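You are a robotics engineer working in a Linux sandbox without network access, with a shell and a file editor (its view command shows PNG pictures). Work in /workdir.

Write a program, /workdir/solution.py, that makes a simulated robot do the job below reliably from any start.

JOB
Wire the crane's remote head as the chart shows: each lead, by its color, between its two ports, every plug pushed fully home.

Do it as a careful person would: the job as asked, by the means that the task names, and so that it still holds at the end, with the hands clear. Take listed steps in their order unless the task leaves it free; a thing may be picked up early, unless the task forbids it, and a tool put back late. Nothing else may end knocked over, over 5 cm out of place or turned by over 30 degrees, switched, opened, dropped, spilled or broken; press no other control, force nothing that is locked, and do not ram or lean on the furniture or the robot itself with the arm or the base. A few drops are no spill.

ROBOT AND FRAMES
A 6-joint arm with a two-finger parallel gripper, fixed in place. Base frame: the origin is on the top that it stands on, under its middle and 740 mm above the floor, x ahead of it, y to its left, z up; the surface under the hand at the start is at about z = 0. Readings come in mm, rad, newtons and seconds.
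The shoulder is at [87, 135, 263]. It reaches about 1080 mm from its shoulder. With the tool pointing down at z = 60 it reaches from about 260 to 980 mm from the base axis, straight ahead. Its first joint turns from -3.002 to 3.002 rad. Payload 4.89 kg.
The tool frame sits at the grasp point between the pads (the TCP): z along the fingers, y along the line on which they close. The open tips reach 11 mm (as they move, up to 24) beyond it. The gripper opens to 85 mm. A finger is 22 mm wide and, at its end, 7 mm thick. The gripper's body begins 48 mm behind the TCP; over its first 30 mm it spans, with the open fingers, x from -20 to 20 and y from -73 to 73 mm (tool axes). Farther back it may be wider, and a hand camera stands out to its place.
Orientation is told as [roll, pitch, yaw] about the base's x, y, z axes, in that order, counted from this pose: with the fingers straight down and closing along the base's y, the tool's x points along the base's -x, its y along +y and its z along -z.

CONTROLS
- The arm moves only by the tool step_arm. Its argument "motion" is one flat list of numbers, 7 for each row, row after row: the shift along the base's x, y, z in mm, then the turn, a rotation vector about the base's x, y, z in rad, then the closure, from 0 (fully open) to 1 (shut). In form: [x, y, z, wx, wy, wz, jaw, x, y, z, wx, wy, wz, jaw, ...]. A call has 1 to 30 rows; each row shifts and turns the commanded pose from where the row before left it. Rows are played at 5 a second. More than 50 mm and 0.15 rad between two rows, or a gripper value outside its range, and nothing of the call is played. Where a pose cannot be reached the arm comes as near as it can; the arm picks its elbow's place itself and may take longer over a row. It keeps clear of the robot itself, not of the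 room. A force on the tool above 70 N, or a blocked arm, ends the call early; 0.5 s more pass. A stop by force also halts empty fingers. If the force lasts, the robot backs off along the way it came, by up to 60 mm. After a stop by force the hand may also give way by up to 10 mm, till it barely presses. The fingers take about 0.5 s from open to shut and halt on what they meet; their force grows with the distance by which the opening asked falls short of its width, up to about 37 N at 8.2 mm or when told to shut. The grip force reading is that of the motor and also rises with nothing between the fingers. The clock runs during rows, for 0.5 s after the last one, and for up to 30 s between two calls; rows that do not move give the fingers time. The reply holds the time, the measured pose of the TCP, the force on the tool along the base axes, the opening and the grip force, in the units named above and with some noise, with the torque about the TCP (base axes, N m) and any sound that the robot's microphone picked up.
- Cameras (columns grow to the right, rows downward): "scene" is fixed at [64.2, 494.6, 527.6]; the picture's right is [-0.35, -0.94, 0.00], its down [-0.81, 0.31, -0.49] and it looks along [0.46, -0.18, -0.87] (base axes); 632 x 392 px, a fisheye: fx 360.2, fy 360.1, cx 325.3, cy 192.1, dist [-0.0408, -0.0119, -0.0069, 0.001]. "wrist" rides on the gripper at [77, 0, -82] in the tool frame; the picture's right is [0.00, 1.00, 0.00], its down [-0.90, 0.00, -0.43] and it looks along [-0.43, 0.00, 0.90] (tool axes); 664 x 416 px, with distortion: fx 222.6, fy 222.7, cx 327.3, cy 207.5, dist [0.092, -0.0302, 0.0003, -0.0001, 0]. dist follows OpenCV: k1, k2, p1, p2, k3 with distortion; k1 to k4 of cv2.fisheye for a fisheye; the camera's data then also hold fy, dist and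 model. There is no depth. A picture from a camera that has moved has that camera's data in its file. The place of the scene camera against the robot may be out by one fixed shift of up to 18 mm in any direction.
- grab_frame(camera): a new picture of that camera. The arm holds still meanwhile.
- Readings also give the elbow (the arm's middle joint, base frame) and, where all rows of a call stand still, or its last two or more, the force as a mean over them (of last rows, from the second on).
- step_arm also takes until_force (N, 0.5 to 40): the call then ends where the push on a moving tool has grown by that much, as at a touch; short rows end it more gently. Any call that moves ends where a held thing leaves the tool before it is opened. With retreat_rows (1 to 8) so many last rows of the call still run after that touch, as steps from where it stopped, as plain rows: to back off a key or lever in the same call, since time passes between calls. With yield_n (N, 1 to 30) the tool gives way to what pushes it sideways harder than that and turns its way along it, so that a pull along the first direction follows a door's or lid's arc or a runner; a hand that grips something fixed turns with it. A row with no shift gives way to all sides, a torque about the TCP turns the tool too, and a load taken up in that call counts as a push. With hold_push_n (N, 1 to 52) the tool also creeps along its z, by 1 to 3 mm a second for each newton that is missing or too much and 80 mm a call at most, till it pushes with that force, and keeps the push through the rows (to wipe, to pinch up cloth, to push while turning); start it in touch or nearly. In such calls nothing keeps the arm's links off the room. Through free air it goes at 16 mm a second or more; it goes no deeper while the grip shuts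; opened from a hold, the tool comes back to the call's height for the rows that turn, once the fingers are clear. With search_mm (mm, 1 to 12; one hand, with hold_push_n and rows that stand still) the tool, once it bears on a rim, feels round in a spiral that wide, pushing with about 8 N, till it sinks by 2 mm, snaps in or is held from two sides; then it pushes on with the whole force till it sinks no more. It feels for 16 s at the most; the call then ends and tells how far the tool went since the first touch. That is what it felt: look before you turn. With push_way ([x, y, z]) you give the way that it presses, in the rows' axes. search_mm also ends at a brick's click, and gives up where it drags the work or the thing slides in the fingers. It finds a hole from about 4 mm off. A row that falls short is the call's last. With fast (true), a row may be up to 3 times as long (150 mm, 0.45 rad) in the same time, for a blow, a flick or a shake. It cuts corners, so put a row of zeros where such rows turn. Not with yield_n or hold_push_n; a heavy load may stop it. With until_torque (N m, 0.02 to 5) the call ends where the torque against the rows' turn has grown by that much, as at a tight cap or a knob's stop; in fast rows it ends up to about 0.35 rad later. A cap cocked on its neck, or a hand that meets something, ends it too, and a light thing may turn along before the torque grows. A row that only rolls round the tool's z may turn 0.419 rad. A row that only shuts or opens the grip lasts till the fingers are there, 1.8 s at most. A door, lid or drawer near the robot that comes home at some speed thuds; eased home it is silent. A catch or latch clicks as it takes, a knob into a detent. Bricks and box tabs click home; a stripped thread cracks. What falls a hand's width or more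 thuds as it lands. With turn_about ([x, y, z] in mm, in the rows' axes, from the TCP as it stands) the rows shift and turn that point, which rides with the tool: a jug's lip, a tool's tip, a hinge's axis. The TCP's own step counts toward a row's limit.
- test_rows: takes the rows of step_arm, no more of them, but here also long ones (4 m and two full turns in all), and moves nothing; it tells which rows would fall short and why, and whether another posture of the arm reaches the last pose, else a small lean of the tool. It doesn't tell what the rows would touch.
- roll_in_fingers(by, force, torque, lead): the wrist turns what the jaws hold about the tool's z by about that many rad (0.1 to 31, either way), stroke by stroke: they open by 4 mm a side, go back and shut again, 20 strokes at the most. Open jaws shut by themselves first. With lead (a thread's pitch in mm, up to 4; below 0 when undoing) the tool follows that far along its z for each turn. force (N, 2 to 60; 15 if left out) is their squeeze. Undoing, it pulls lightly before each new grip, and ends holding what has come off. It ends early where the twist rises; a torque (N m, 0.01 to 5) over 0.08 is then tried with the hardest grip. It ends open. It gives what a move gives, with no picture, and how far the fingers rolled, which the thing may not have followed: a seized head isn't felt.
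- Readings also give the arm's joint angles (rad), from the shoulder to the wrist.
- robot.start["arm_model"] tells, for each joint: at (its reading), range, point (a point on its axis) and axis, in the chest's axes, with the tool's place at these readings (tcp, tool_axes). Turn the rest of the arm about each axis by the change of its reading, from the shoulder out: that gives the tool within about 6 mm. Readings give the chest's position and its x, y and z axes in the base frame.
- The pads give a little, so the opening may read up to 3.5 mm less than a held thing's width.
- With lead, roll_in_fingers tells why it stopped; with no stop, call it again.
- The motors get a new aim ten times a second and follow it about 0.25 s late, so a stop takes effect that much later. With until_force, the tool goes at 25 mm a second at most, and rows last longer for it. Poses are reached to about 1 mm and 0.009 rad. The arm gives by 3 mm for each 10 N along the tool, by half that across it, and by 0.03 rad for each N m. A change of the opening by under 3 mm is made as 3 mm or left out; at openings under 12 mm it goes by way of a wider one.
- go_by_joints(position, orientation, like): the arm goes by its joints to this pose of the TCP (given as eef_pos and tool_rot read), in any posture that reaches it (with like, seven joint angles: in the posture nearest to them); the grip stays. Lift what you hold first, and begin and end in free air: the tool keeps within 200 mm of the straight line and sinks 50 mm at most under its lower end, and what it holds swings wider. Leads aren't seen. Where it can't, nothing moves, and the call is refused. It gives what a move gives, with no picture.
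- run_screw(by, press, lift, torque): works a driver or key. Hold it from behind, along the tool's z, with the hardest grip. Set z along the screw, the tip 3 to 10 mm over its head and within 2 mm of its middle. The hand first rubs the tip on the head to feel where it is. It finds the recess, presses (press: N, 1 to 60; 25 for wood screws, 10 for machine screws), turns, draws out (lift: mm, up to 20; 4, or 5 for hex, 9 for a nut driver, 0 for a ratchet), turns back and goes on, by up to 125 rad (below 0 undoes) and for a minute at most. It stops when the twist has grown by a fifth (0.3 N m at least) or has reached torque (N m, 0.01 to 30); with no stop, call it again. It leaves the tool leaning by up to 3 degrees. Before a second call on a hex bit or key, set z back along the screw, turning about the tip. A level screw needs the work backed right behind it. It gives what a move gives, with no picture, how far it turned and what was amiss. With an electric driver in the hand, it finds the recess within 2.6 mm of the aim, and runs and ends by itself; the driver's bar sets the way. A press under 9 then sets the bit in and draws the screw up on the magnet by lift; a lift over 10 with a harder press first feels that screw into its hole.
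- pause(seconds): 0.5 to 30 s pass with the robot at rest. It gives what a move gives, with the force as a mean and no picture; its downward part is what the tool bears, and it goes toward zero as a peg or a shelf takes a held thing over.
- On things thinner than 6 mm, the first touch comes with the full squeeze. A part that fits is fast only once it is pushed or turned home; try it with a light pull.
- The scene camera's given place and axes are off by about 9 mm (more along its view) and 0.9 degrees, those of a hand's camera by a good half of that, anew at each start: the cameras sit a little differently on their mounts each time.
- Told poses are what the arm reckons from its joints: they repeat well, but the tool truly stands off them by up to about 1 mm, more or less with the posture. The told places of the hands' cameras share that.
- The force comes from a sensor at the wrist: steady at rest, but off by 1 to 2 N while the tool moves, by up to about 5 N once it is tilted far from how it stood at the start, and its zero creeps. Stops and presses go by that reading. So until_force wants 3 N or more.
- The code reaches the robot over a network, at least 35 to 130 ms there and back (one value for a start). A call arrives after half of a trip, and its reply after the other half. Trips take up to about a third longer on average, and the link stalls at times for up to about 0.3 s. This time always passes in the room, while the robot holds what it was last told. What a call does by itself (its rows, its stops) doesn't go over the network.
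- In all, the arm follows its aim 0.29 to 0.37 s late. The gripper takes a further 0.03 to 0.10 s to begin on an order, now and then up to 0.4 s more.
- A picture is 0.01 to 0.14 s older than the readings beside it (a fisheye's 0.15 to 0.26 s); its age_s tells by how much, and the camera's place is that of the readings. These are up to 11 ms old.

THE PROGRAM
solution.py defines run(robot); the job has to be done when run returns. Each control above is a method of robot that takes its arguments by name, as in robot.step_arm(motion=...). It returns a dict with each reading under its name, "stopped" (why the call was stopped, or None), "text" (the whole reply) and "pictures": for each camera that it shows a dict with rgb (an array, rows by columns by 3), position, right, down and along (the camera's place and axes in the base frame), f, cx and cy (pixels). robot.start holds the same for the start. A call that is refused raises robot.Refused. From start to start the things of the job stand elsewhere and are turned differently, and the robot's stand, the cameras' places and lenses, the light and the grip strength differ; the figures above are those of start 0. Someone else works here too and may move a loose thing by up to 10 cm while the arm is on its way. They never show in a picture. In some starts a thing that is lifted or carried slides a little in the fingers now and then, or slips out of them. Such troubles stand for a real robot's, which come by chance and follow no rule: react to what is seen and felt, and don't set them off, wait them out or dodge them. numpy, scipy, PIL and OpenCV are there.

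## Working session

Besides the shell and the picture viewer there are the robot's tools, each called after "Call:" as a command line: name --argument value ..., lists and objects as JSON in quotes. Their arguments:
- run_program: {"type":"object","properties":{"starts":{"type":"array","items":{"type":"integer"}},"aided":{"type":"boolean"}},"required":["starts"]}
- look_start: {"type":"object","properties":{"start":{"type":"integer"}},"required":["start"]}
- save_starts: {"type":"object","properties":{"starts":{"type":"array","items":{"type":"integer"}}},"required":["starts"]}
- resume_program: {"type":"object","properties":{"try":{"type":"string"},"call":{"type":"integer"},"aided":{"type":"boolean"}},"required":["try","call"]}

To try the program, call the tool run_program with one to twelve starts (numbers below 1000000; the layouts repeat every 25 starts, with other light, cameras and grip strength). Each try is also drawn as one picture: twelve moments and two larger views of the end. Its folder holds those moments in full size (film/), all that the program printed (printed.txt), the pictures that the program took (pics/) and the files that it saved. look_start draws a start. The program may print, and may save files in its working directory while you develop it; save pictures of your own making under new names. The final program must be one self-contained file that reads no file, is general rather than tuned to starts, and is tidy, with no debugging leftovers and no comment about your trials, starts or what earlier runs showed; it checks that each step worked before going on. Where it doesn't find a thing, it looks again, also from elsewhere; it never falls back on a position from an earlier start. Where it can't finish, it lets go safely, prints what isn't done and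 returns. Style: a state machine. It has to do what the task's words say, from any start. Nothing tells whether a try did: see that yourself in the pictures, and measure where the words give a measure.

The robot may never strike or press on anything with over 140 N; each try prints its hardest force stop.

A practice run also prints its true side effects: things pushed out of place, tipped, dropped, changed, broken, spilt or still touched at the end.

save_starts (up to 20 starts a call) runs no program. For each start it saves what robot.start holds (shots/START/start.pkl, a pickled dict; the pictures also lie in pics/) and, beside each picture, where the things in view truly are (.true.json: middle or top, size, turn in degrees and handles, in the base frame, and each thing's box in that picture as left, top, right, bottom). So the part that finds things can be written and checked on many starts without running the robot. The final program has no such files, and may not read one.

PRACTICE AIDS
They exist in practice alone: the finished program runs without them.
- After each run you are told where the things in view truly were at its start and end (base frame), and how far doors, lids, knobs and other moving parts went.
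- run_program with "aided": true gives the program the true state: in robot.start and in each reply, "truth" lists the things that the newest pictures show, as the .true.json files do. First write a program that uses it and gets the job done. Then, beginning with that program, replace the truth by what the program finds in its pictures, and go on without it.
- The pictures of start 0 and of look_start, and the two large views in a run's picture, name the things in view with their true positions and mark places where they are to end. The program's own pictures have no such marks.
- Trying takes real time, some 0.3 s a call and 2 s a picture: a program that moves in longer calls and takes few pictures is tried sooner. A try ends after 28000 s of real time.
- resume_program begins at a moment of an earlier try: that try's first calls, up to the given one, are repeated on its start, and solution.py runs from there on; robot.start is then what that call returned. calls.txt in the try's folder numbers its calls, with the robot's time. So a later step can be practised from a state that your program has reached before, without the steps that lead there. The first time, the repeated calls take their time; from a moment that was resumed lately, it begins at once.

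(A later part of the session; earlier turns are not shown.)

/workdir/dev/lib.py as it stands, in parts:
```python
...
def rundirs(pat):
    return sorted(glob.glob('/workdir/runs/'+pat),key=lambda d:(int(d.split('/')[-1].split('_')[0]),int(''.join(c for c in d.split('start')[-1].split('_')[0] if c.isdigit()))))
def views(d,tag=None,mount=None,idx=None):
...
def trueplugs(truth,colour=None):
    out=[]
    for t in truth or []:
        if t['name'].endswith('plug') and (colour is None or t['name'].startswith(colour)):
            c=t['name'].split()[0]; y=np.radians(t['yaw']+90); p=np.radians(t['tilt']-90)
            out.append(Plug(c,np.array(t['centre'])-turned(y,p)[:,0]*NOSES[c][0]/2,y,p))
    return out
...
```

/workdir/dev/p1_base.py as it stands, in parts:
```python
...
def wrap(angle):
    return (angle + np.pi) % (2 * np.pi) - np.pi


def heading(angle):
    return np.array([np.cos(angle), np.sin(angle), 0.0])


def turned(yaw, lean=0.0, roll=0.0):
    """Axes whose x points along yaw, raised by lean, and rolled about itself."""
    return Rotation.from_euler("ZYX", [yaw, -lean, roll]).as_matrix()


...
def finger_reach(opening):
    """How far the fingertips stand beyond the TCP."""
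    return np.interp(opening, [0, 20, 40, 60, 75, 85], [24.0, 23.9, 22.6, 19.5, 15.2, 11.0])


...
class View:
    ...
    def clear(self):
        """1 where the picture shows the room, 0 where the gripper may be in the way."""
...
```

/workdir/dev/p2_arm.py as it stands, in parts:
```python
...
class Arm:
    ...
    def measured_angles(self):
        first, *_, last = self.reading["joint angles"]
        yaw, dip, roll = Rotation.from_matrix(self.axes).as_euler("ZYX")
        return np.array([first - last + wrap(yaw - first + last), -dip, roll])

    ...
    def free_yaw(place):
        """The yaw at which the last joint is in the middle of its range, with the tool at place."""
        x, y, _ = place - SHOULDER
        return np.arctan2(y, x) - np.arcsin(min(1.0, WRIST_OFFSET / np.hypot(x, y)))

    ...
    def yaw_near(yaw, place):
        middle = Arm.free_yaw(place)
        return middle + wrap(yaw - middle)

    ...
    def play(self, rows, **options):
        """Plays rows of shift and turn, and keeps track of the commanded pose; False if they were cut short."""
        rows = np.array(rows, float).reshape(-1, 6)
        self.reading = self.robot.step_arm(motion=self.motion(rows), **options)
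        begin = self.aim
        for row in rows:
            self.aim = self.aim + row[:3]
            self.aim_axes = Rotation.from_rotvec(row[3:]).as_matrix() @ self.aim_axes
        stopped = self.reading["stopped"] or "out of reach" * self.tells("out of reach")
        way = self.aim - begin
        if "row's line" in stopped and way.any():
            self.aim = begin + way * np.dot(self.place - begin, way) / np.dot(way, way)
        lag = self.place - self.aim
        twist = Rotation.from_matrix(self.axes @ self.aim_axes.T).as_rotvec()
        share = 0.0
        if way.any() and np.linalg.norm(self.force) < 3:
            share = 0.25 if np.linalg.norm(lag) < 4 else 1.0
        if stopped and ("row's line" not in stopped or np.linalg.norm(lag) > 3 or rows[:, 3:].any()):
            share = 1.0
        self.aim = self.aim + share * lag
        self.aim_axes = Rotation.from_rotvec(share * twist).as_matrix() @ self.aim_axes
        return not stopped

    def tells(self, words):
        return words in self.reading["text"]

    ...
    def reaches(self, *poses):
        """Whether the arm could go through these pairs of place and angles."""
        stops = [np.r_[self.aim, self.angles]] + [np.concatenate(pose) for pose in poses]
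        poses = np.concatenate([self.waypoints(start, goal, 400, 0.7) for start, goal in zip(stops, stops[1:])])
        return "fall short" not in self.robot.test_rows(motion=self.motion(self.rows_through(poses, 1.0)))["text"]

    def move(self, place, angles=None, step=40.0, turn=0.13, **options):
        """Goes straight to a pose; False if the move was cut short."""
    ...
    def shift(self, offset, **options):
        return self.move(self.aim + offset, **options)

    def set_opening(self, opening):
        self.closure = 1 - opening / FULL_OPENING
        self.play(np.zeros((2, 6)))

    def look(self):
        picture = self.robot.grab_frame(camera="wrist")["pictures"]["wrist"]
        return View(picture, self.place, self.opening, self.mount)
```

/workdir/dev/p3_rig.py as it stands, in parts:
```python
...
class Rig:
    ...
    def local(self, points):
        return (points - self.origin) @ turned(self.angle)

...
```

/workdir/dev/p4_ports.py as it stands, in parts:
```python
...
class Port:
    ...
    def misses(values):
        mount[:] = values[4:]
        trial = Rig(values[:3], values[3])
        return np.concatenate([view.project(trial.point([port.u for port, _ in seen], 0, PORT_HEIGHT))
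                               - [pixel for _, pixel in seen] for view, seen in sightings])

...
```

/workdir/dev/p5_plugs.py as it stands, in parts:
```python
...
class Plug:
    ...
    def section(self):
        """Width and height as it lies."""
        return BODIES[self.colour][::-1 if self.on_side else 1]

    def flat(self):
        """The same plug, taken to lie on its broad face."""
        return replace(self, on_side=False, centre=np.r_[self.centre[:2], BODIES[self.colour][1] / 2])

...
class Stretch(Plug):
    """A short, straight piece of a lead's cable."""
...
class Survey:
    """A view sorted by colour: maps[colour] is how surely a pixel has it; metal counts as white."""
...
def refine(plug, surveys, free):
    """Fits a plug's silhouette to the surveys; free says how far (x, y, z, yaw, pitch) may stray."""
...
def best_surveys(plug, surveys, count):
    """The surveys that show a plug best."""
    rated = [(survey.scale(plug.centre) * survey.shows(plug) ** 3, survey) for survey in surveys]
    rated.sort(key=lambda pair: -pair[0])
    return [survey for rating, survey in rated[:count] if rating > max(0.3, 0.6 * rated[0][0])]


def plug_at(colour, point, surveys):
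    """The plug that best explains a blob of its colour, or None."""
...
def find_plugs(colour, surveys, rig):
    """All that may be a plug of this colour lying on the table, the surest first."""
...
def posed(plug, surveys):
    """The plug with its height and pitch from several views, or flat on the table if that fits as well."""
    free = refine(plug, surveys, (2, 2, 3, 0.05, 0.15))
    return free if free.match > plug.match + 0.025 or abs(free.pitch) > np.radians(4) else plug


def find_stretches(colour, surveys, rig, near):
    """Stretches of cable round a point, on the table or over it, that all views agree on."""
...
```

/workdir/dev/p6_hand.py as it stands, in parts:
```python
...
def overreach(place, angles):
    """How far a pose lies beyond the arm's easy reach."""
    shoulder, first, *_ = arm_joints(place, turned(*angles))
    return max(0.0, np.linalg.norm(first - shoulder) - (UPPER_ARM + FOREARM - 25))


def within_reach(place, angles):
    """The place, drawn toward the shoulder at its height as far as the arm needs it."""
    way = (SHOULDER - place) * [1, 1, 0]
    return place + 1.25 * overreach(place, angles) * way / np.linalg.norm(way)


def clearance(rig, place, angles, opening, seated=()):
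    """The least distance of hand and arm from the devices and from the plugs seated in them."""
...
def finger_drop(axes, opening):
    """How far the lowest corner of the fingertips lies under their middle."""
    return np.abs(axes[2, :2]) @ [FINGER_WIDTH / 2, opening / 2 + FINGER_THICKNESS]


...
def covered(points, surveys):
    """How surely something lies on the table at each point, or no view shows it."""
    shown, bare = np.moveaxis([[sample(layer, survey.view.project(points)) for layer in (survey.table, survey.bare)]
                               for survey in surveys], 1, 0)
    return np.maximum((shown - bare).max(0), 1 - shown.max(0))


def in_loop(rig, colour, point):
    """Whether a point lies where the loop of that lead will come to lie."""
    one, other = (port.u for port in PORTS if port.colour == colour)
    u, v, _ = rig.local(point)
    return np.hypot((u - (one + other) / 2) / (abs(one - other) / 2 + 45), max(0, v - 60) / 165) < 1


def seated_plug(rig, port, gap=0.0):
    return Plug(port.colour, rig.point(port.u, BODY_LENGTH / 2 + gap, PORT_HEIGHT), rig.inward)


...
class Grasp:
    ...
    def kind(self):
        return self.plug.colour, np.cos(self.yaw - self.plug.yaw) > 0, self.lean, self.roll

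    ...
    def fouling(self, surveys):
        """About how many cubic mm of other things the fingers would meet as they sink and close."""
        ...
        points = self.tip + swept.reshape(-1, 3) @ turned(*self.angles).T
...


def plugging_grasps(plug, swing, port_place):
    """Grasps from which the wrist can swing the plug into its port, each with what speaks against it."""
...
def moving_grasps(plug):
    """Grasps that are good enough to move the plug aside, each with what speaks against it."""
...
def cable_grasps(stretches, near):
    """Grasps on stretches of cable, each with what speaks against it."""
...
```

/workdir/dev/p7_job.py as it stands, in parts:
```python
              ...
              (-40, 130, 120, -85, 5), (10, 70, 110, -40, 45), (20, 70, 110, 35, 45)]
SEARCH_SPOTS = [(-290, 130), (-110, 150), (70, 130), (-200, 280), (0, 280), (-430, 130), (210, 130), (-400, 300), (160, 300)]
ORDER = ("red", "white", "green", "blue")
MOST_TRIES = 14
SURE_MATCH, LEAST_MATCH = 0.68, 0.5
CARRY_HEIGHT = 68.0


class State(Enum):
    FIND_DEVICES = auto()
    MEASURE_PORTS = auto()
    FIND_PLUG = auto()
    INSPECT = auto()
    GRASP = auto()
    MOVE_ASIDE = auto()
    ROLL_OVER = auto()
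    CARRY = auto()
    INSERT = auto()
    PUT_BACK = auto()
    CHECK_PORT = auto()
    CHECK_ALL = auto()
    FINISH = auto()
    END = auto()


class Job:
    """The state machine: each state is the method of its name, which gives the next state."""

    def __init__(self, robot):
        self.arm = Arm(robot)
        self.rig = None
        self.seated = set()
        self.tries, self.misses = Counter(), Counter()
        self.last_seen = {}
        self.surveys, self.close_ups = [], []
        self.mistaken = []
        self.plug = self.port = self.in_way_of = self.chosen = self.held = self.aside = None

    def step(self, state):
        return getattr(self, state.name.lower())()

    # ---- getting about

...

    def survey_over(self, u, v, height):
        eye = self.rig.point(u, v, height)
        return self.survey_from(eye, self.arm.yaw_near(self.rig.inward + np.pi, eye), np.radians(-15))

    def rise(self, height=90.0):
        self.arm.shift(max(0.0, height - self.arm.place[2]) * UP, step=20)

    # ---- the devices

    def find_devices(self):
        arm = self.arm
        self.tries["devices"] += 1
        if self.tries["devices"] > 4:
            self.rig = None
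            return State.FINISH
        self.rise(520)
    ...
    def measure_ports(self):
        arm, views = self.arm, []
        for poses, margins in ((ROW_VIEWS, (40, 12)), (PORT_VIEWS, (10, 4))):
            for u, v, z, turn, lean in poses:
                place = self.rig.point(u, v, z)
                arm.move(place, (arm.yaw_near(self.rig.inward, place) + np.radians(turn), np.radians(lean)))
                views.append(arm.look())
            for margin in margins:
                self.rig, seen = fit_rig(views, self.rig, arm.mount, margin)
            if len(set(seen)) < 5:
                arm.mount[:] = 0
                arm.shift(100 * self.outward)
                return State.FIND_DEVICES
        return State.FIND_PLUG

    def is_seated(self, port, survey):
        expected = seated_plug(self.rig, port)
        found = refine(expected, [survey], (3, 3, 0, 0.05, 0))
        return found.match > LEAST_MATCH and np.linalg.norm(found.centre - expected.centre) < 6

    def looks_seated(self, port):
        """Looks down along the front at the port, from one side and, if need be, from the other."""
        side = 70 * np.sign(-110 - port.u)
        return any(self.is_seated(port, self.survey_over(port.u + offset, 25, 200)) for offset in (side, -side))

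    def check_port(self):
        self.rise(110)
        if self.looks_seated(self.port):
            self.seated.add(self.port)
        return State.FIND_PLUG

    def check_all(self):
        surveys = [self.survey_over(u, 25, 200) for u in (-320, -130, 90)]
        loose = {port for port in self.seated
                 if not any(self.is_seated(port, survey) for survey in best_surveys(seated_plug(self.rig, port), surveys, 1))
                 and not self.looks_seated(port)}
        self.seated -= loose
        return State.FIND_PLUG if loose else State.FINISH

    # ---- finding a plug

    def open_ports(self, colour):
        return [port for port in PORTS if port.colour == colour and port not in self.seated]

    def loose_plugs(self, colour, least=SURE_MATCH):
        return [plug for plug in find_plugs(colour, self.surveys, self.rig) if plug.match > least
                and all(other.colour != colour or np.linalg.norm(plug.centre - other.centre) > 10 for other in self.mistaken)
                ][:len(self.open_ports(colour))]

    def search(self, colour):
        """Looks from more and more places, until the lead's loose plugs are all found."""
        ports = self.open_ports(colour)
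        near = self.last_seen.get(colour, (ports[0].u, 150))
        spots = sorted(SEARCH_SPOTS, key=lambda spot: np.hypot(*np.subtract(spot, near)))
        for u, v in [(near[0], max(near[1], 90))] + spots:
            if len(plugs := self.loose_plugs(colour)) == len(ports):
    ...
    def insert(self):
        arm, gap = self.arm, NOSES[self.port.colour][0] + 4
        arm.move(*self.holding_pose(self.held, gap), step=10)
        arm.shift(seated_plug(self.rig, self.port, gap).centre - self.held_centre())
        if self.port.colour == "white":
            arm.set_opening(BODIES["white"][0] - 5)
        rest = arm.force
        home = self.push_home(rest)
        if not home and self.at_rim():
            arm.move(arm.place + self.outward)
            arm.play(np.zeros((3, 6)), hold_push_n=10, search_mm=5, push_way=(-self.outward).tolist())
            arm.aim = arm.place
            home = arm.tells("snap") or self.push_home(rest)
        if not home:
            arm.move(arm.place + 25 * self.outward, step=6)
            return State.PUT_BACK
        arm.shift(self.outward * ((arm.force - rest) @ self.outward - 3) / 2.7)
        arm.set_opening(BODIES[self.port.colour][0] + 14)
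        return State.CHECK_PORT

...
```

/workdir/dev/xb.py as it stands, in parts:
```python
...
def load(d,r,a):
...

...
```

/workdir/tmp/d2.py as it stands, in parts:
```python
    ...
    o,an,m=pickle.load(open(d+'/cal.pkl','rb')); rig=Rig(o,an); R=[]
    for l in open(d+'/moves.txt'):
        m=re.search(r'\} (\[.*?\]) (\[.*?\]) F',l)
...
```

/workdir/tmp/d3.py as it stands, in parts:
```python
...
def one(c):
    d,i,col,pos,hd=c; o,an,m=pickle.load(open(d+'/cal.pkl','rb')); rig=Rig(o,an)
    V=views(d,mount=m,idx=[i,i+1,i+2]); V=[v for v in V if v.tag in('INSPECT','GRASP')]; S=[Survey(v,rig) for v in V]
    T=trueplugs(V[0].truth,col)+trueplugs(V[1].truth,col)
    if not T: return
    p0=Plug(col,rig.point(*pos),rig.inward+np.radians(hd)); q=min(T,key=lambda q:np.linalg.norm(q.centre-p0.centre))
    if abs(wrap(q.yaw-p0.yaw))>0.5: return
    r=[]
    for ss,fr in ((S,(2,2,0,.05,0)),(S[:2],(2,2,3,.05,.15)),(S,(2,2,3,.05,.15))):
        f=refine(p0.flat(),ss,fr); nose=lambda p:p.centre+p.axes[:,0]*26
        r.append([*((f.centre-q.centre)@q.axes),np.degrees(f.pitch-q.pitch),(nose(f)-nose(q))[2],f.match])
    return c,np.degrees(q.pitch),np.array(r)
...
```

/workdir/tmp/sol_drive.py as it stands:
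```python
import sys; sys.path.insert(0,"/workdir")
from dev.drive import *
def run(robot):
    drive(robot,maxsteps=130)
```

```bash
cd /workdir && python - <<'EOF'
s=open('dev/p7_job.py').read()
head=s[:s.index('ORDER = ("red"')]
devices=s[s.index('    # ---- the devices'):s.index('    def is_seated')].replace('State.FIND_PLUG','State.SURVEY')
new=head.replace('SEARCH_SPOTS = [(-290, 130), (-110, 150), (70, 130), (-200, 280), (0, 280), (-430, 130), (210, 130), (-400, 300), (160, 300)]\n',
'''PLUG_VIEWS = [(30, 62, -15), (30, -62, -15), (-75, 0, 0)]  # ahead of the plug, beside it, and lean
MAIN_SPOTS = [(-290, 130), (-110, 150), (70, 130)]
MORE_SPOTS = [(-200, 300), (0, 300), (-430, 130), (210, 130), (-400, 300), (160, 300)]
''')+'''ORDER = ("red", "white", "green", "blue")
MOST_TRIES = 16
MOST_FOULING = 250.0
SURE_MATCH, LEAST_MATCH = 0.68, 0.5
CARRY_HEIGHT, HANGING_HEIGHT = 68.0, 400.0
LEAD_SPAN = 380.0
MOST_PULL = 6.0


class State(Enum):
    FIND_DEVICES = auto()
    MEASURE_PORTS = auto()
    SURVEY = auto()
    CHOOSE = auto()
    INSPECT = auto()
    FIND_CABLE = auto()
    GRASP = auto()
    CARRY = auto()
    INSERT = auto()
    PUT_DOWN = auto()
    CHECK_PORT = auto()
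    CHECK_ALL = auto()
    FINISH = auto()
    END = auto()


def among(plug, others):
    return any(other.colour == plug.colour and np.linalg.norm(plug.centre - other.centre) < 12 for other in others)


class Job:
    """The state machine: each state is the method of its name, which gives the next state."""

    def __init__(self, robot):
        self.arm = Arm(robot)
        self.rig = None
        self.seated = set()
        self.tries, self.misses = Counter(), Counter()
        self.surveys, self.close_ups, self.spots = [], [], []
        self.plugs = {}  # the loose plugs of each colour
        self.mistaken, self.awkward = [], []  # what was no plug, and plugs that can't be plugged in as they lie
        self.snagged = set()
        self.plug = self.port = self.chosen = self.held = None  # with no port, the plug is only moved aside
        self.overhead = False
        self.tipping = 0

    def step(self, state):
        return getattr(self, state.name.lower())()

    # ---- getting about

    @property
    def outward(self):
        return heading(self.rig.inward + np.pi)

    def travel(self, place, angles, **options):
        """Goes to a pose, by way of open air where the straight way comes near the devices."""
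        arm, rig = self.arm, self.rig
        opening = max(arm.opening, FULL_OPENING * (1 - arm.closure))
        ends = [np.r_[arm.aim, arm.angles], np.r_[place, np.pad(angles, (0, 3 - len(angles)))]]
        room = min(8, *(clearance(rig, end[:3], end[3:], opening) - 0.5 for end in ends))
        for distance in (0, 60, 100, 140, 190, 260):
            vias = [end + np.r_[max(0, distance - rig.local(end[:3])[1]) * self.outward, 0, 0, 0] for end in ends]
            way = [ends[0], *vias, ends[1]]
            poses = np.concatenate([np.linspace(one, other, 12) for one, other in zip(way, way[1:])])
            if all(clearance(rig, pose[:3], pose[3:], opening) > room for pose in poses):
                break
        return all(arm.move(goal[:3], goal[3:], **options) for before, goal in zip(way, way[1:])
                   if np.abs(goal - before).max() > 1e-6)

    def survey_from(self, eye, yaw, lean):
        """Takes a picture from as near that place as the hand can safely go."""
        angles = (self.arm.yaw_near(yaw, eye) if abs(yaw - self.arm.free_yaw(eye)) > WRIST_RANGE else yaw, lean)
        place = within_reach(eye - turned(*angles) @ TOOL_DOWN @ CAMERA_PLACE, angles)
        place[2] = max(place[2], 70)
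        self.arm.closure = 0.0
        for _ in range(80):
            if clearance(self.rig, place, angles, FULL_OPENING) > 10:
                break
            place = place + 3 * self.outward + 3 * UP * (place[2] < DEVICE_TOP + 25)
        self.travel(place, angles)
        return Survey(self.arm.look(), self.rig)

    def survey_over(self, u, v, height=260):
        eye = self.rig.point(u, v, height)
        return self.survey_from(eye, self.arm.yaw_near(self.rig.inward + np.pi, eye), np.radians(-15))

    def survey_round(self, point, yaw):
        self.close_ups = [self.survey_from(point + turned(yaw) @ [ahead, side, 160], yaw, np.radians(lean))
                          for ahead, side, lean in PLUG_VIEWS]

    def rise(self, height=110.0):
        self.arm.shift(max(0.0, height - self.arm.place[2]) * UP, step=20)

'''+devices+'''    def is_seated(self, port, survey):
        expected = seated_plug(self.rig, port)
        found = refine(expected, [survey], (3, 3, 0, 0.05, 0))
        return found.match > LEAST_MATCH and np.linalg.norm(found.centre - expected.centre) < 6

    def looks_seated(self, port):
        """Looks down along the front at the port, from one side and, if need be, from the other."""
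        side = 70 * np.sign(-110 - port.u)
        return any(self.is_seated(port, self.survey_over(port.u + offset, 25, 200)) for offset in (side, -side))

    def check_port(self):
        self.rise()
        if self.looks_seated(self.port):
            self.seated.add(self.port)
        return State.SURVEY

    def check_all(self):
        surveys = [self.survey_over(u, 25, 200) for u in (-320, -130, 90)]
        loose = {port for port in self.seated
                 if not any(self.is_seated(port, survey) for survey in best_surveys(seated_plug(self.rig, port), surveys, 1))
                 and not self.looks_seated(port)}
        self.seated -= loose
        return State.SURVEY if loose else State.FINISH

    # ---- choosing a plug

    def open_ports(self, colour):
        return [port for port in PORTS if port.colour == colour and port not in self.seated]

    def anchors(self, colour):
        return [seated_plug(self.rig, port).centre for port in self.seated if port.colour == colour]

    def unfinished(self):
        return [colour for colour in ORDER if self.open_ports(colour) and self.tries[colour] < MOST_TRIES]

    def loose_plugs(self, colour, least=SURE_MATCH):
        plugs = [plug for plug in find_plugs(colour, self.surveys, self.rig)
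                 if plug.match > least and not among(plug, self.mistaken)
                 and all(np.linalg.norm(plug.centre - anchor) < LEAD_SPAN for anchor in self.anchors(colour))]
        return sorted(plugs[:len(self.open_ports(colour))], key=lambda plug: self.rig.local(plug.centre)[1])

    def in_way_of(self, colour):
        """The loose plugs of other leads that this lead's loop would cover."""
        return [plug for other, plugs in self.plugs.items() for plug in plugs
                if other != colour and in_loop(self.rig, colour, plug.centre)]

    def survey(self):
        if not self.unfinished():
            return State.CHECK_ALL
        u = self.rig.local(self.arm.place)[0]
        self.surveys = [self.survey_over(*spot) for spot in (MAIN_SPOTS if u < -110 else MAIN_SPOTS[::-1])]
        self.plugs = {colour: self.loose_plugs(colour) for colour in self.unfinished()}
        self.spots, self.awkward = list(MORE_SPOTS), []
        return State.CHOOSE

    def search(self, colour):
        """Looks from more and more places, until the lead's loose plugs are all found."""
        ports = self.open_ports(colour)
        self.spots.sort(key=lambda spot: -abs(spot[0] - ports[0].u))
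        while len(self.plugs[colour]) < len(ports) and self.spots:
            self.surveys.append(self.survey_over(*self.spots.pop()))
            self.plugs[colour] = self.loose_plugs(colour)
        if len(self.plugs[colour]) < len(ports):
            self.plugs[colour] = self.loose_plugs(colour, LEAST_MATCH)
        return self.plugs[colour]

    def choose(self):
        """Takes a plug that can go in as things lie; if there is none, one that is to be moved aside."""
        colours = sorted(self.unfinished(), key=lambda colour: (len(self.open_ports(colour)), len(self.in_way_of(colour))))
        in_way = []
        for colour in colours:
            plugs = self.search(colour)
            if self.anchors(colour) and colour in self.snagged:
                self.snagged.remove(colour)
                self.plug = Stretch(colour, self.anchors(colour)[0] + 80 * self.outward, 0.0)
                return State.FIND_CABLE
            if plugs and self.anchors(colour) and self.in_way_of(colour) and self.tries["waiting", colour] < 5:
                in_way += self.in_way_of(colour)
                continue
            for plug in plugs:
                if not among(plug, self.awkward):
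                    return self.aim_for_port(plug)
        self.tries.update(("waiting", colour) for colour in colours if self.anchors(colour) and self.in_way_of(colour))
        unseen = [Stretch(colour, seated_plug(self.rig, self.open_ports(colour)[0], 100).centre, 0.0)
                  for colour in colours if not self.plugs[colour]]
        options = in_way + self.awkward[::-1] + unseen
        if not options:
            return State.SURVEY
        self.plug, self.port = options[self.tries["moves"] % len(options)], None
        self.tries["moves"] += 1
        self.tries["moves", self.plug.colour] += 1
        if self.plug in unseen:
            self.mistaken = []
        return State.FIND_CABLE if self.plug in unseen or self.tries["moves", self.plug.colour] % 3 == 0 else State.INSPECT

    def aim_for_port(self, plug):
        """Picks the port that keeps the lead's bend, and whether the lead must first be lifted clear."""
        colour = plug.colour
        mates = [other for other in self.plugs[colour] if other is not plug]
        on_right = mates and (mates[0].centre - plug.centre) @ plug.axes[:, 1] > 0
        self.plug, self.port = plug, self.open_ports(colour)[-1 if on_right else 0]
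        hemmed_in = any(in_loop(self.rig, port.colour, one.centre) for port in self.seated for one in self.plugs[colour])
        self.overhead = not self.anchors(colour) and (
            hemmed_in or not mates or among(mates[0], self.awkward) or colour in self.snagged)
        return State.INSPECT

    # ---- taking a plug

    def swing(self):
        """The turn that points the plug at its port and leaves the lead as a plain loop."""
        mates = [port for port in self.seated if port.colour == self.port.colour]
        bias = sum(np.sign(self.port.u - mate.u) for mate in mates) * np.radians(60)
        return wrap(self.rig.inward - self.plug.yaw + bias) - bias

    def grasps(self):
        if self.port:
            return list(plugging_grasps(self.plug, self.swing(), seated_plug(self.rig, self.port).centre))
        return list(moving_grasps(self.plug))

    def way_to_port(self, grasp):
        if not self.port:
            return []
        hold = grasp.hold(grasp.place, turned(*grasp.angles))
        return [self.holding_pose(hold, 70, CARRY_HEIGHT), self.holding_pose(hold, 0)]

    def best_grasp(self, options, most_fouling):
        """The best grasp that the arm can make and follow up, or None."""
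        options = sorted(((grasp, drawback + 120 * self.misses[grasp.kind]) for grasp, drawback in options),
                         key=lambda option: option[1])
        barred = []
        while True:
            cost, best = np.inf, None
            for grasp, drawback in options:
                if (drawback < cost and tuple(grasp.angles) not in barred
                        and clearance(self.rig, grasp.place, grasp.angles, grasp.opening, self.seated) > 2.5
                        and all(clearance(self.rig, *pose, grasp.plug.section[0]) > -1 for pose in self.way_to_port(grasp))
                        and (fouling := grasp.fouling(self.close_ups)) < most_fouling
                        and drawback + max(0, fouling - 60) < cost):
                    cost, best = drawback + max(0, fouling - 60), grasp
            if not best or self.arm.reaches((best.place + 55 * UP, best.angles), (best.place, best.angles),
                                            *self.way_to_port(best)):
                return best
            barred.append(tuple(best.angles))

    def inspect(self):
        """Looks at the plug from three sides and plans the grasp."""
        plug, options = self.plug, self.grasps()
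        self.survey_round(plug.centre, options[0][0].yaw if options else self.arm.yaw_near(plug.yaw, plug.centre))
        found = plug_at(plug.colour, plug.centre, self.close_ups)
        found = found and posed(found, self.close_ups)
        if not found or found.match < LEAST_MATCH + 0.05:
            self.mistaken.append(plug)
            self.plugs[plug.colour] = self.loose_plugs(plug.colour)
            self.awkward = [other for other in self.awkward if not among(other, [plug])]
            return State.CHOOSE
        self.plug = found.flat() if found.on_side else found
        self.chosen = self.best_grasp(self.grasps(), MOST_FOULING if self.port else 6 * MOST_FOULING)
        if self.chosen:
            return State.GRASP
        self.awkward.append(plug)
        return State.CHOOSE if self.port else State.FIND_CABLE

    def find_cable(self):
        """Plans to take the lead by its cable, near a plug that can't be taken."""
        plug, self.port = self.plug, None
        u, v, _ = self.rig.local(plug.centre)
        point = self.rig.point(u, max(v, 70), 0)
        self.survey_round(point, self.arm.yaw_near(self.rig.inward, point))
        stretches = find_stretches(plug.colour, self.close_ups, self.rig, point)
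        self.chosen = self.best_grasp(cable_grasps(stretches, plug.centre), 2 * MOST_FOULING)
        if self.chosen:
            self.plug = self.chosen.plug
            return State.GRASP
        self.tries[plug.colour] += 1
        return State.SURVEY

    def look_again(self):
        """Corrects the grasp by a picture from just over the plug; False if the plug isn't as it was."""
        grasp, survey = self.chosen, Survey(self.arm.look(), self.rig)
        seen, reverse = (refine(replace(grasp.plug, yaw=grasp.plug.yaw + half), [survey], (2, 2, 0, 0.05, 0))
                         for half in (0, np.pi))
        if seen.match < max(LEAST_MATCH, reverse.match - 0.03) or np.linalg.norm(seen.centre - grasp.plug.centre) > 5:
            return False
        self.plug = refine(grasp.plug, self.close_ups + [survey], (2, 2, 0, 0.05, 0))
        self.chosen = replace(grasp, plug=self.plug, yaw=grasp.yaw + wrap(self.plug.yaw - grasp.plug.yaw))
        return True

    def grasp(self):
        arm, grasp = self.arm, self.chosen
        by_cable = isinstance(self.plug, Stretch)
        arm.closure = 1 - grasp.opening / FULL_OPENING
        self.tries[self.plug.colour] += 1
        self.misses[grasp.kind] += 1
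        if not (self.travel(grasp.place + 60 * UP, grasp.angles)
                and arm.move(grasp.place + 25 * UP, step=15, until_force=6) and (by_cable or self.look_again())):
            return self.let_go()
        grasp = self.chosen
        arm.move(grasp.place + 14 * UP, grasp.angles)
        arm.move(grasp.place, step=3, until_force=6)
        arm.set_opening(0)
        self.held = grasp.hold(arm.place, arm.axes)
        if arm.opening < 3 and not by_cable:
            return self.let_go()
        width, height = self.plug.section
        if width > height and height - 1 < arm.opening < (width + height) / 2:
            self.tipping = 1 if self.tries["tipping"] % 2 else -1
            self.tries["tipping"] += 1
        elif self.port and arm.place[2] < grasp.place[2] + 4 and self.holds():
            return State.CARRY
        return State.PUT_DOWN

    def holds(self):
        """Whether the fingers hold the plug as it must go in; a round nose goes in at any roll."""
        width = self.plug.section[0]
        return width - 1.5 < self.arm.opening < width + (6.5 if self.plug.colour == "red" else 1.5)

    def held_centre(self):
        return self.arm.place + self.arm.axes @ self.held.offset

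    # ---- laying down

    def resting_place(self, spot, angles):
        """Where the hand sets what it holds on the table at a spot."""
        axes, width = turned(*angles), self.arm.opening
        place = spot - axes @ self.held.offset
        by_fingers = finger_drop(axes, width + 8) + finger_reach(width) * axes[2, 2]
        by_plug = self.plug.section[1] / 2 - (axes @ self.held.offset)[2]
        return np.r_[place[:2], max(by_fingers, by_plug) + 1]

    def clear_spot(self, angles):
        """A place near the held plug with room for the fingers and the hand, and in no lead's way."""
        rig, colour, start = self.rig, self.plug.colour, self.held_centre() * [1, 1, 0]
        by_cable = isinstance(self.plug, Stretch)
        axes = turned(angles[0] + self.plug.yaw - self.held.yaw)
        area = np.stack(np.meshgrid(np.arange(-18, 31, 3), np.arange(-30, 31, 3), [3]), -1).reshape(-1, 3) @ axes.T
        mates = [plug for plug in self.plugs.get(colour, []) if not among(plug, [self.plug]) and not by_cable]
        loops = {port.colour for port in self.seated} - {colour}

        def drawback(spot):
            v, place = rig.local(spot)[1], self.resting_place(spot, angles)
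            return (3 * covered(spot + area, self.surveys + self.close_ups).sum()
                    + abs(np.linalg.norm(spot - start) - 90 * by_cable) - 0.4 * (spot - start) @ axes[:, 0] * (not by_cable)
                    + 10 * max(0, (150 if by_cable else 90) - v) + 2 * max(0, v - 260) + 20 * overreach(place, angles)
                    + sum(10 * max(0, np.linalg.norm(spot - anchor) - (190 if by_cable else 250))
                          for anchor in self.anchors(colour))
                    + sum(400 * (np.prod((np.array([start, spot]) - mate.centre) @ mate.axes[:, 1]) < 0)
                          + 10 * max(0, 45 - np.linalg.norm(spot - mate.centre)) for mate in mates)
                    + sum(300 * in_loop(rig, loop, spot - 20 * self.outward) for loop in loops)
                    + 40 * max(0, 12 - clearance(rig, place, angles, self.chosen.opening, self.seated)))

        return min((start + distance * heading(turn) for distance in (30, 45, 60, 80, 100, 125, 150, 180, 220)
                    for turn in np.arange(20) * np.pi / 10), key=drawback)

    def put_down(self):
        """Lays what the fingers hold on a clear spot; a plug that lay on its side is tipped onto its face."""
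        arm, tipping, self.tipping = self.arm, self.tipping, 0
        if not self.port:
            self.misses[self.chosen.kind] -= 1
        if arm.opening < 3 and not isinstance(self.plug, Stretch):
            return self.let_go()
        arm.closure = 1.0
        angles = (arm.angles[0], self.held.lean, tipping * np.radians(55))
        place = self.resting_place(self.clear_spot(angles), angles)
        height = 18 if arm.place[2] < 45 and not tipping else 55
        arm.shift(max(0, height + 25 - arm.place[2]) * UP + 3 * self.outward, step=6)
        self.travel(place + height * UP, angles, step=10, until_force=MOST_PULL)
        arm.move(self.resting_place(self.held_centre(), arm.angles), step=4, until_force=6)
        if tipping:
            arm.set_opening(arm.opening + 8)
            arm.shift(35 * arm.axes[:, 2], step=5)
        return self.let_go()

    def let_go(self):
        self.arm.set_opening(self.chosen.opening)
        self.rise()
        return State.SURVEY

    # ---- plugging in

    def holding_pose(self, hold, gap, height=PORT_HEIGHT):
        """The hand's pose that brings a plug, held so, before its port, gap short of home."""
        centre = seated_plug(self.rig, self.port, gap).centre + (height - PORT_HEIGHT) * UP
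        yaw = hold.yaw + self.swing()
        angles = (yaw + wrap(2 * (self.rig.inward - yaw)) / 2, hold.lean, 0.0)
        return centre - turned(*angles) @ hold.offset, angles

    def gap(self):
        """How far the held plug is from home."""
        return self.rig.local(self.held_centre())[1] - BODY_LENGTH / 2

    def way_overhead(self):
        """Poses that lift the whole lead clear of the others and pay it out over free table toward its port."""
        rig, colour = self.rig, self.plug.colour
        front, angles = self.holding_pose(self.held, 70, CARRY_HEIGHT)
        area = np.stack(np.meshgrid(*[np.arange(-80, 81, 4)] * 2, [3 - HANGING_HEIGHT]), -1).reshape(-1, 3)
        lanes = {turn: np.r_[front[:2], HANGING_HEIGHT] - 260 * heading(rig.inward + np.radians(turn))
                 for turn in range(-60, 61, 10)}
        turn = min(lanes, key=lambda turn: abs(turn) + 5 * overreach(lanes[turn], angles)
                   + 0.2 * covered(lanes[turn] + area, self.surveys).sum())
        u, v, _ = rig.local(self.arm.aim)
        top, hanging = rig.point(u, max(v, 160), HANGING_HEIGHT), within_reach(lanes[turn], angles)
        return [(within_reach(top, self.arm.angles), self.arm.angles), (hanging, angles),
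                (within_reach((hanging + front) / 2 + 50 * UP, angles), angles)]

    def carry(self):
        arm, colour = self.arm, self.plug.colour
        arm.shift((CARRY_HEIGHT - self.plug.centre[2]) * UP, step=15)
        way = self.way_overhead() if self.overhead else []
        way += [self.holding_pose(self.held, 70, CARRY_HEIGHT),
                self.holding_pose(self.held, NOSES[colour][0] + 14, PORT_HEIGHT + 14)]
        self.snagged.discard(colour)
        for pose in way:
            if not (self.holds() and self.travel(*pose, step=20, until_force=MOST_PULL)):
                if self.holds():
                    self.snagged.add(colour)
                return State.PUT_DOWN
        return State.INSERT if self.holds() else State.PUT_DOWN

    def at_rim(self):
        return self.gap() > NOSES[self.port.colour][0] - 2.8

    def push_home(self, rest):
        """Pushes on in short steps till the plug has snapped in and is home; False if it is stopped before."""
        arm, snapped = self.arm, False
        for _ in range(14):
            before = self.gap()
            arm.play([np.r_[-2.5 * self.outward, 0, 0, 0], np.zeros(6), np.zeros(6)])
            snapped |= arm.tells("snap")
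            push = (arm.force - rest) @ self.outward
            on_rim = before - self.gap() < 0.55 and self.at_rim()
            if push > 19 or push > 9 and (snapped or on_rim) or self.gap() < -5:
                break
        return snapped

    def press(self, rows, force, **options):
        """Plays rows under a steady push toward the port; True if the plug snapped in."""
        arm = self.arm
        arm.play(rows, hold_push_n=force, push_way=(-self.outward).tolist(), **options)
        arm.aim, arm.aim_axes, arm.angles = arm.place, arm.axes, arm.measured_angles()
        return arm.tells("snap")

    def rock(self):
        """Rocks a wedged plug up and down about its tip, pushing all the while."""
        self.arm.set_opening(0)
        for way in (1, -1, -1, 1) * 3:
            tip = self.held_centre() - (BODY_LENGTH / 2 + NOSES[self.port.colour][0]) * self.outward
            rows = [np.r_[0, 0, 0, way * np.radians(2) * heading(self.rig.angle)]] * 4
            if self.press(rows, 18, turn_about=(tip - self.arm.place).tolist()):
                self.press(np.zeros((3, 6)), 15)
                return True
        return False

    def insert(self):
        arm, gap = self.arm, NOSES[self.port.colour][0] + 4
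        arm.move(*self.holding_pose(self.held, gap), step=10)
        arm.shift(seated_plug(self.rig, self.port, gap).centre - self.held_centre())
        if self.port.colour == "white":
            arm.set_opening(BODIES["white"][0] - 5)
        rest = arm.force
        home = self.push_home(rest)
        if not home and self.at_rim():
            arm.move(arm.place + self.outward)
            home = self.press(np.zeros((3, 6)), 10, search_mm=5) or self.push_home(rest)
        if not (home or not self.at_rim() and self.rock()):
            arm.move(arm.place + 25 * self.outward, step=6)
            return State.PUT_DOWN
        self.misses[self.chosen.kind] -= 1
        arm.shift(self.outward * ((arm.force - rest) @ self.outward - 3) / 2.7)
        arm.set_opening(arm.opening + 14)
        return State.CHECK_PORT

    def finish(self):
        self.arm.set_opening(FULL_OPENING)
        if self.rig:
            u, v, z = self.rig.local(self.arm.place)
            self.arm.move(self.rig.point(u, max(v, 180), max(z, 220)), (self.arm.angles[0], 0.0))
        missing = [f"{port.colour} plug in {port}" for port in PORTS if port not in self.seated]
        print("Not done: " + ", ".join(missing) if missing else "All eight plugs are home.")
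        return State.END


def run(robot):
    job, state = Job(robot), State.FIND_DEVICES
    while state is not State.END:
        state = job.step(state)
'''
open('dev/p7_job.py','w').write(new)
EOF
cat > dev/drive.py <<'EOF'
"""dev driver: runs the Job with logging against the truth"""
from dev.lib import *
import dev.lib as L, time, traceback
D=np.radians
def fmt(x,n=1): return '('+','.join(('%.'+str(n)+'f')%v for v in np.atleast_1d(x))+')'
class DevJob(Job):
    def __init__(s,r):
        super().__init__(r); s.r=r; r.mount=s.arm.mount; s.out=open('log.txt','w'); s.brief=[]; s.hist=[]; s.notes=[]
    def log(s,*a): print(*a,file=s.out,flush=True)
    def near(s,col,pt):
        T=trueplugs(s.r.truth,col)
        return min(T,key=lambda q:np.linalg.norm(q.centre-pt)) if T else None
    def desc(s,p):
        t='%s%s%s h%.0f'%(p.colour[0].upper(),'c' if isinstance(p,Stretch) else '',fmt(s.rig.local(p.centre),0),np.degrees(wrap(p.yaw-s.rig.inward)))
        if isinstance(p,Stretch): return t
        t+=' m%.2f'%p.match+(' p%.0f'%np.degrees(p.pitch) if p.pitch else '')
        q=s.near(p.colour,p.centre)
        if q:
            e=(p.centre-q.centre)@q.axes; dy=np.degrees(wrap(p.yaw-q.yaw))
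            if np.abs(e).max()>2 or abs(dy)>4 or abs(np.degrees(q.pitch-p.pitch))>3: t+=' ERR%s dy%.0f tp%.0f'%(fmt(e,0),dy,np.degrees(q.pitch))
        return t
    def is_seated(s,port,survey):
        e=seated_plug(s.rig,port); f=refine(e,[survey],(3,3,0,.05,0)); ok=super().is_seated(port,survey)
        q=s.near(port.colour,e.centre)
        if not ok or f.match<.65: s.notes.append('seated?%s %s m%.2f%s true%s'%(port.u,ok,f.match,fmt(s.rig.local(f.centre)-s.rig.local(e.centre),0),q and fmt(s.rig.local(q.centre)-s.rig.local(e.centre),0)))
        return ok
    def best_grasp(s,*o):
        g=super().best_grasp(*o)
        if g: s.notes.append('{%sL%.0f%s b%.0f%s op%.0f%s f%.0f c%.0f}'%('F' if not g.kind[1] else '',np.degrees(g.lean),' r%.0f'%np.degrees(g.roll) if g.roll else '',g.back,' hi' if g.lift>2 else '',g.opening,' sw%.0f'%np.degrees(s.swing()) if s.port else '',g.fouling(s.close_ups),clearance(s.rig,g.place,g.angles,g.opening,s.seated)))
        else: s.notes.append('{none of %d}'%len(list(o[0])))
        return g
    def clear_spot(s,a):
        o=super().clear_spot(a); s.notes.append('to'+fmt(s.rig.local(o)[:2],0)+(' TIP' if a[2] else '')); return o
    def push_home(s,rest):
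        a=s.arm; P=a.play; T=[]
        def play(rows,**k):
            o=P(rows,**k); F=(a.force-rest)@turned(s.rig.angle); T.append('%.1f:%.0f%s%s'%(s.gap(),F[1],'(%.0f,%.0f)'%(F[0],F[2]) if max(abs(F[0]),abs(F[2]))>4 else '','S' if 'snap' in a.reading['text'] else '')); return o
        a.play=play; o=super().push_home(rest); a.play=P; s.notes.append(' '.join(T[-1:] if o else T[-4:]))
        return o
    def press(s,rows,force,**k):
        o=super().press(rows,force,**k); s.notes.append('%s%.1f%s'%('srch' if 'search_mm' in k else 'r',s.gap(),'S'*o))
        b='srch' if 'search_mm' in k else 'rock'
        if s.brief[-1:]!=[b]: s.brief.append(b)
        return o
    def carry(s):
        o=super().carry()
        if o.name=='INSERT' and s.r.truth is not None:
            s.arm.look(); q=s.near(s.port.colour,s.arm.place)
            if q:
                e=(q.centre-s.held_centre())@turned(s.rig.inward); dy=np.degrees(wrap(q.yaw-s.rig.inward))
                s.notes.append('%s p%.0f'%(fmt(e),np.degrees(q.pitch))+(' y%.0f'%dy if abs(dy)>2 else ''))
        return o
    def step(s,state):
        s.r.tag=state.name; c0=s.r.calls; n0=len(s.r.meta); t0=time.process_time(); s.notes=[]
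        nxt=super().step(state); n=state.name; x=''
        if n=='MEASURE_PORTS':
            x='%s %.2f %s'%(fmt(s.rig.origin),np.degrees(s.rig.angle),fmt(s.arm.mount*[1,1,1,1e3,1e3,1e3])); pickle.dump((s.rig.origin,s.rig.angle,s.arm.mount),open('cal.pkl','wb'))
        if n=='SURVEY': x=' '.join(c[0].upper()+fmt(s.rig.local(p.centre)[:2],0) for c,ps in s.plugs.items() for p in ps) if nxt.name=='CHOOSE' else ''
        if n in('INSPECT','FIND_CABLE'): x=s.desc(s.plug)+' >%s%s'%(int(s.port.u) if s.port else 'aside',' HIGH' if s.port and s.overhead else '')
        if n=='GRASP': x='w%.1f'%s.arm.opening
        s.log('[%d|%d] %s -> %s'%(c0,n0,n,nxt.name),x,*s.notes,'cpu%.1f'%(time.process_time()-t0))
        s.hist.append(dict(call=s.r.calls,next=nxt.name,seated=[PORTS.index(p) for p in s.seated])); pickle.dump(s.hist,open('hist.pkl','wb'))
        c=s.plug.colour[0] if s.plug else ''
        tag={('INSPECT','CHOOSE'):'?',('FIND_CABLE','GRASP'):'tug',('FIND_CABLE','SURVEY'):'notug',('GRASP','SURVEY'):'miss',('GRASP','PUT_DOWN'):'tip' if s.tipping else 'bad' if s.port else 'mv',('CARRY','PUT_DOWN'):'snag' if s.snagged else 'lost',('INSERT','PUT_DOWN'):'noins',('CHECK_ALL','SURVEY'):'POPPED',('MEASURE_PORTS','FIND_DEVICES'):'recal',('FIND_DEVICES','FIND_DEVICES'):'refind'}.get((n,nxt.name))
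        if tag: s.brief.append(c+':'+tag)
        if n=='CHECK_PORT': s.brief.append(c.upper()+'^'*bool(s.overhead)+('' if s.port in s.seated else '!'))
        return nxt
def drive(robot,resume=None,state='FIND_DEVICES',maxsteps=200,cls=DevJob):
    r=Rec(robot); job=cls(r); state=State[state]; t0=time.time()
    if resume:
        d,call=resume; o,an,m=pickle.load(open('/workdir/runs/'+d+'/cal.pkl','rb')); job.arm.mount[:]=m; job.rig=Rig(o,an); pickle.dump((o,an,m),open('cal.pkl','wb')); r.calls=call
        if os.path.exists('/workdir/runs/'+d+'/hist.pkl'):
            h=[h for h in pickle.load(open('/workdir/runs/'+d+'/hist.pkl','rb')) if h['call']<=call]
            if h: job.seated={PORTS[i] for i in h[-1]['seated']}
    try:
        for _ in range(maxsteps):
            if state is State.END: break
            state=job.step(state)
    except Exception: traceback.print_exc(file=sys.stdout)
    mv=open('moves.txt').read()
    print(' '.join(job.brief),'|',{w:mv.count(w) for w in ('blocked','pop','thud','leaves','left the','slid','out of reach') if w in mv},'| calls',r.calls,'pics',len(r.meta),'t',r.last['time'])
    return job
EOF
cat > tmp/lg.py <<'EOF'
import sys,re,glob
d=glob.glob('/workdir/runs/'+sys.argv[1])[0]; lo=int(sys.argv[2]) if len(sys.argv)>2 else 0; hi=int(sys.argv[3]) if len(sys.argv)>3 else 9999; line=''
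for l in open(d+'/log.txt'):
    l=re.sub(r' *cpu[\d.]+','',l.rstrip())
    m=re.match(r'\[(\d+)\|(\d+)\] (\w+) -> (\w+) ?(.*)',l)
    if not m: continue
    c=int(m.group(1)); s,n,x=m.group(3,4,5); x=x.strip()
    if not lo<=c<=hi or s in('CHOOSE','FIND_DEVICES','MEASURE_PORTS'): continue
    if s=='SURVEY': print(line); line='[%s|%s]'%m.group(1,2)+(' '+x+' ::' if len(sys.argv)>4 else '')
    elif s in('INSPECT','FIND_CABLE'): line+=' #%s '%m.group(2)+x
    elif s=='GRASP': line+=' G'+x+('' if n!='SURVEY' else ' MISS')
    elif s=='CARRY': line+=' C'+x+('' if n=='INSERT' else ' STOP')
    elif s=='INSERT': line+=' I '+x
    elif s=='CHECK_PORT': line+=' ok '+x
    else: line+=' '+s+' '+x
print(line)
EOF
cat > solution.py <<'EOF'
import sys; sys.path.insert(0,"/workdir")
from dev.drive import *
def run(robot):
    drive(robot,maxsteps=220)
EOF
cp solution.py tmp/sol_drive.py; python -c "import solution"
```

```text
(no output)
```

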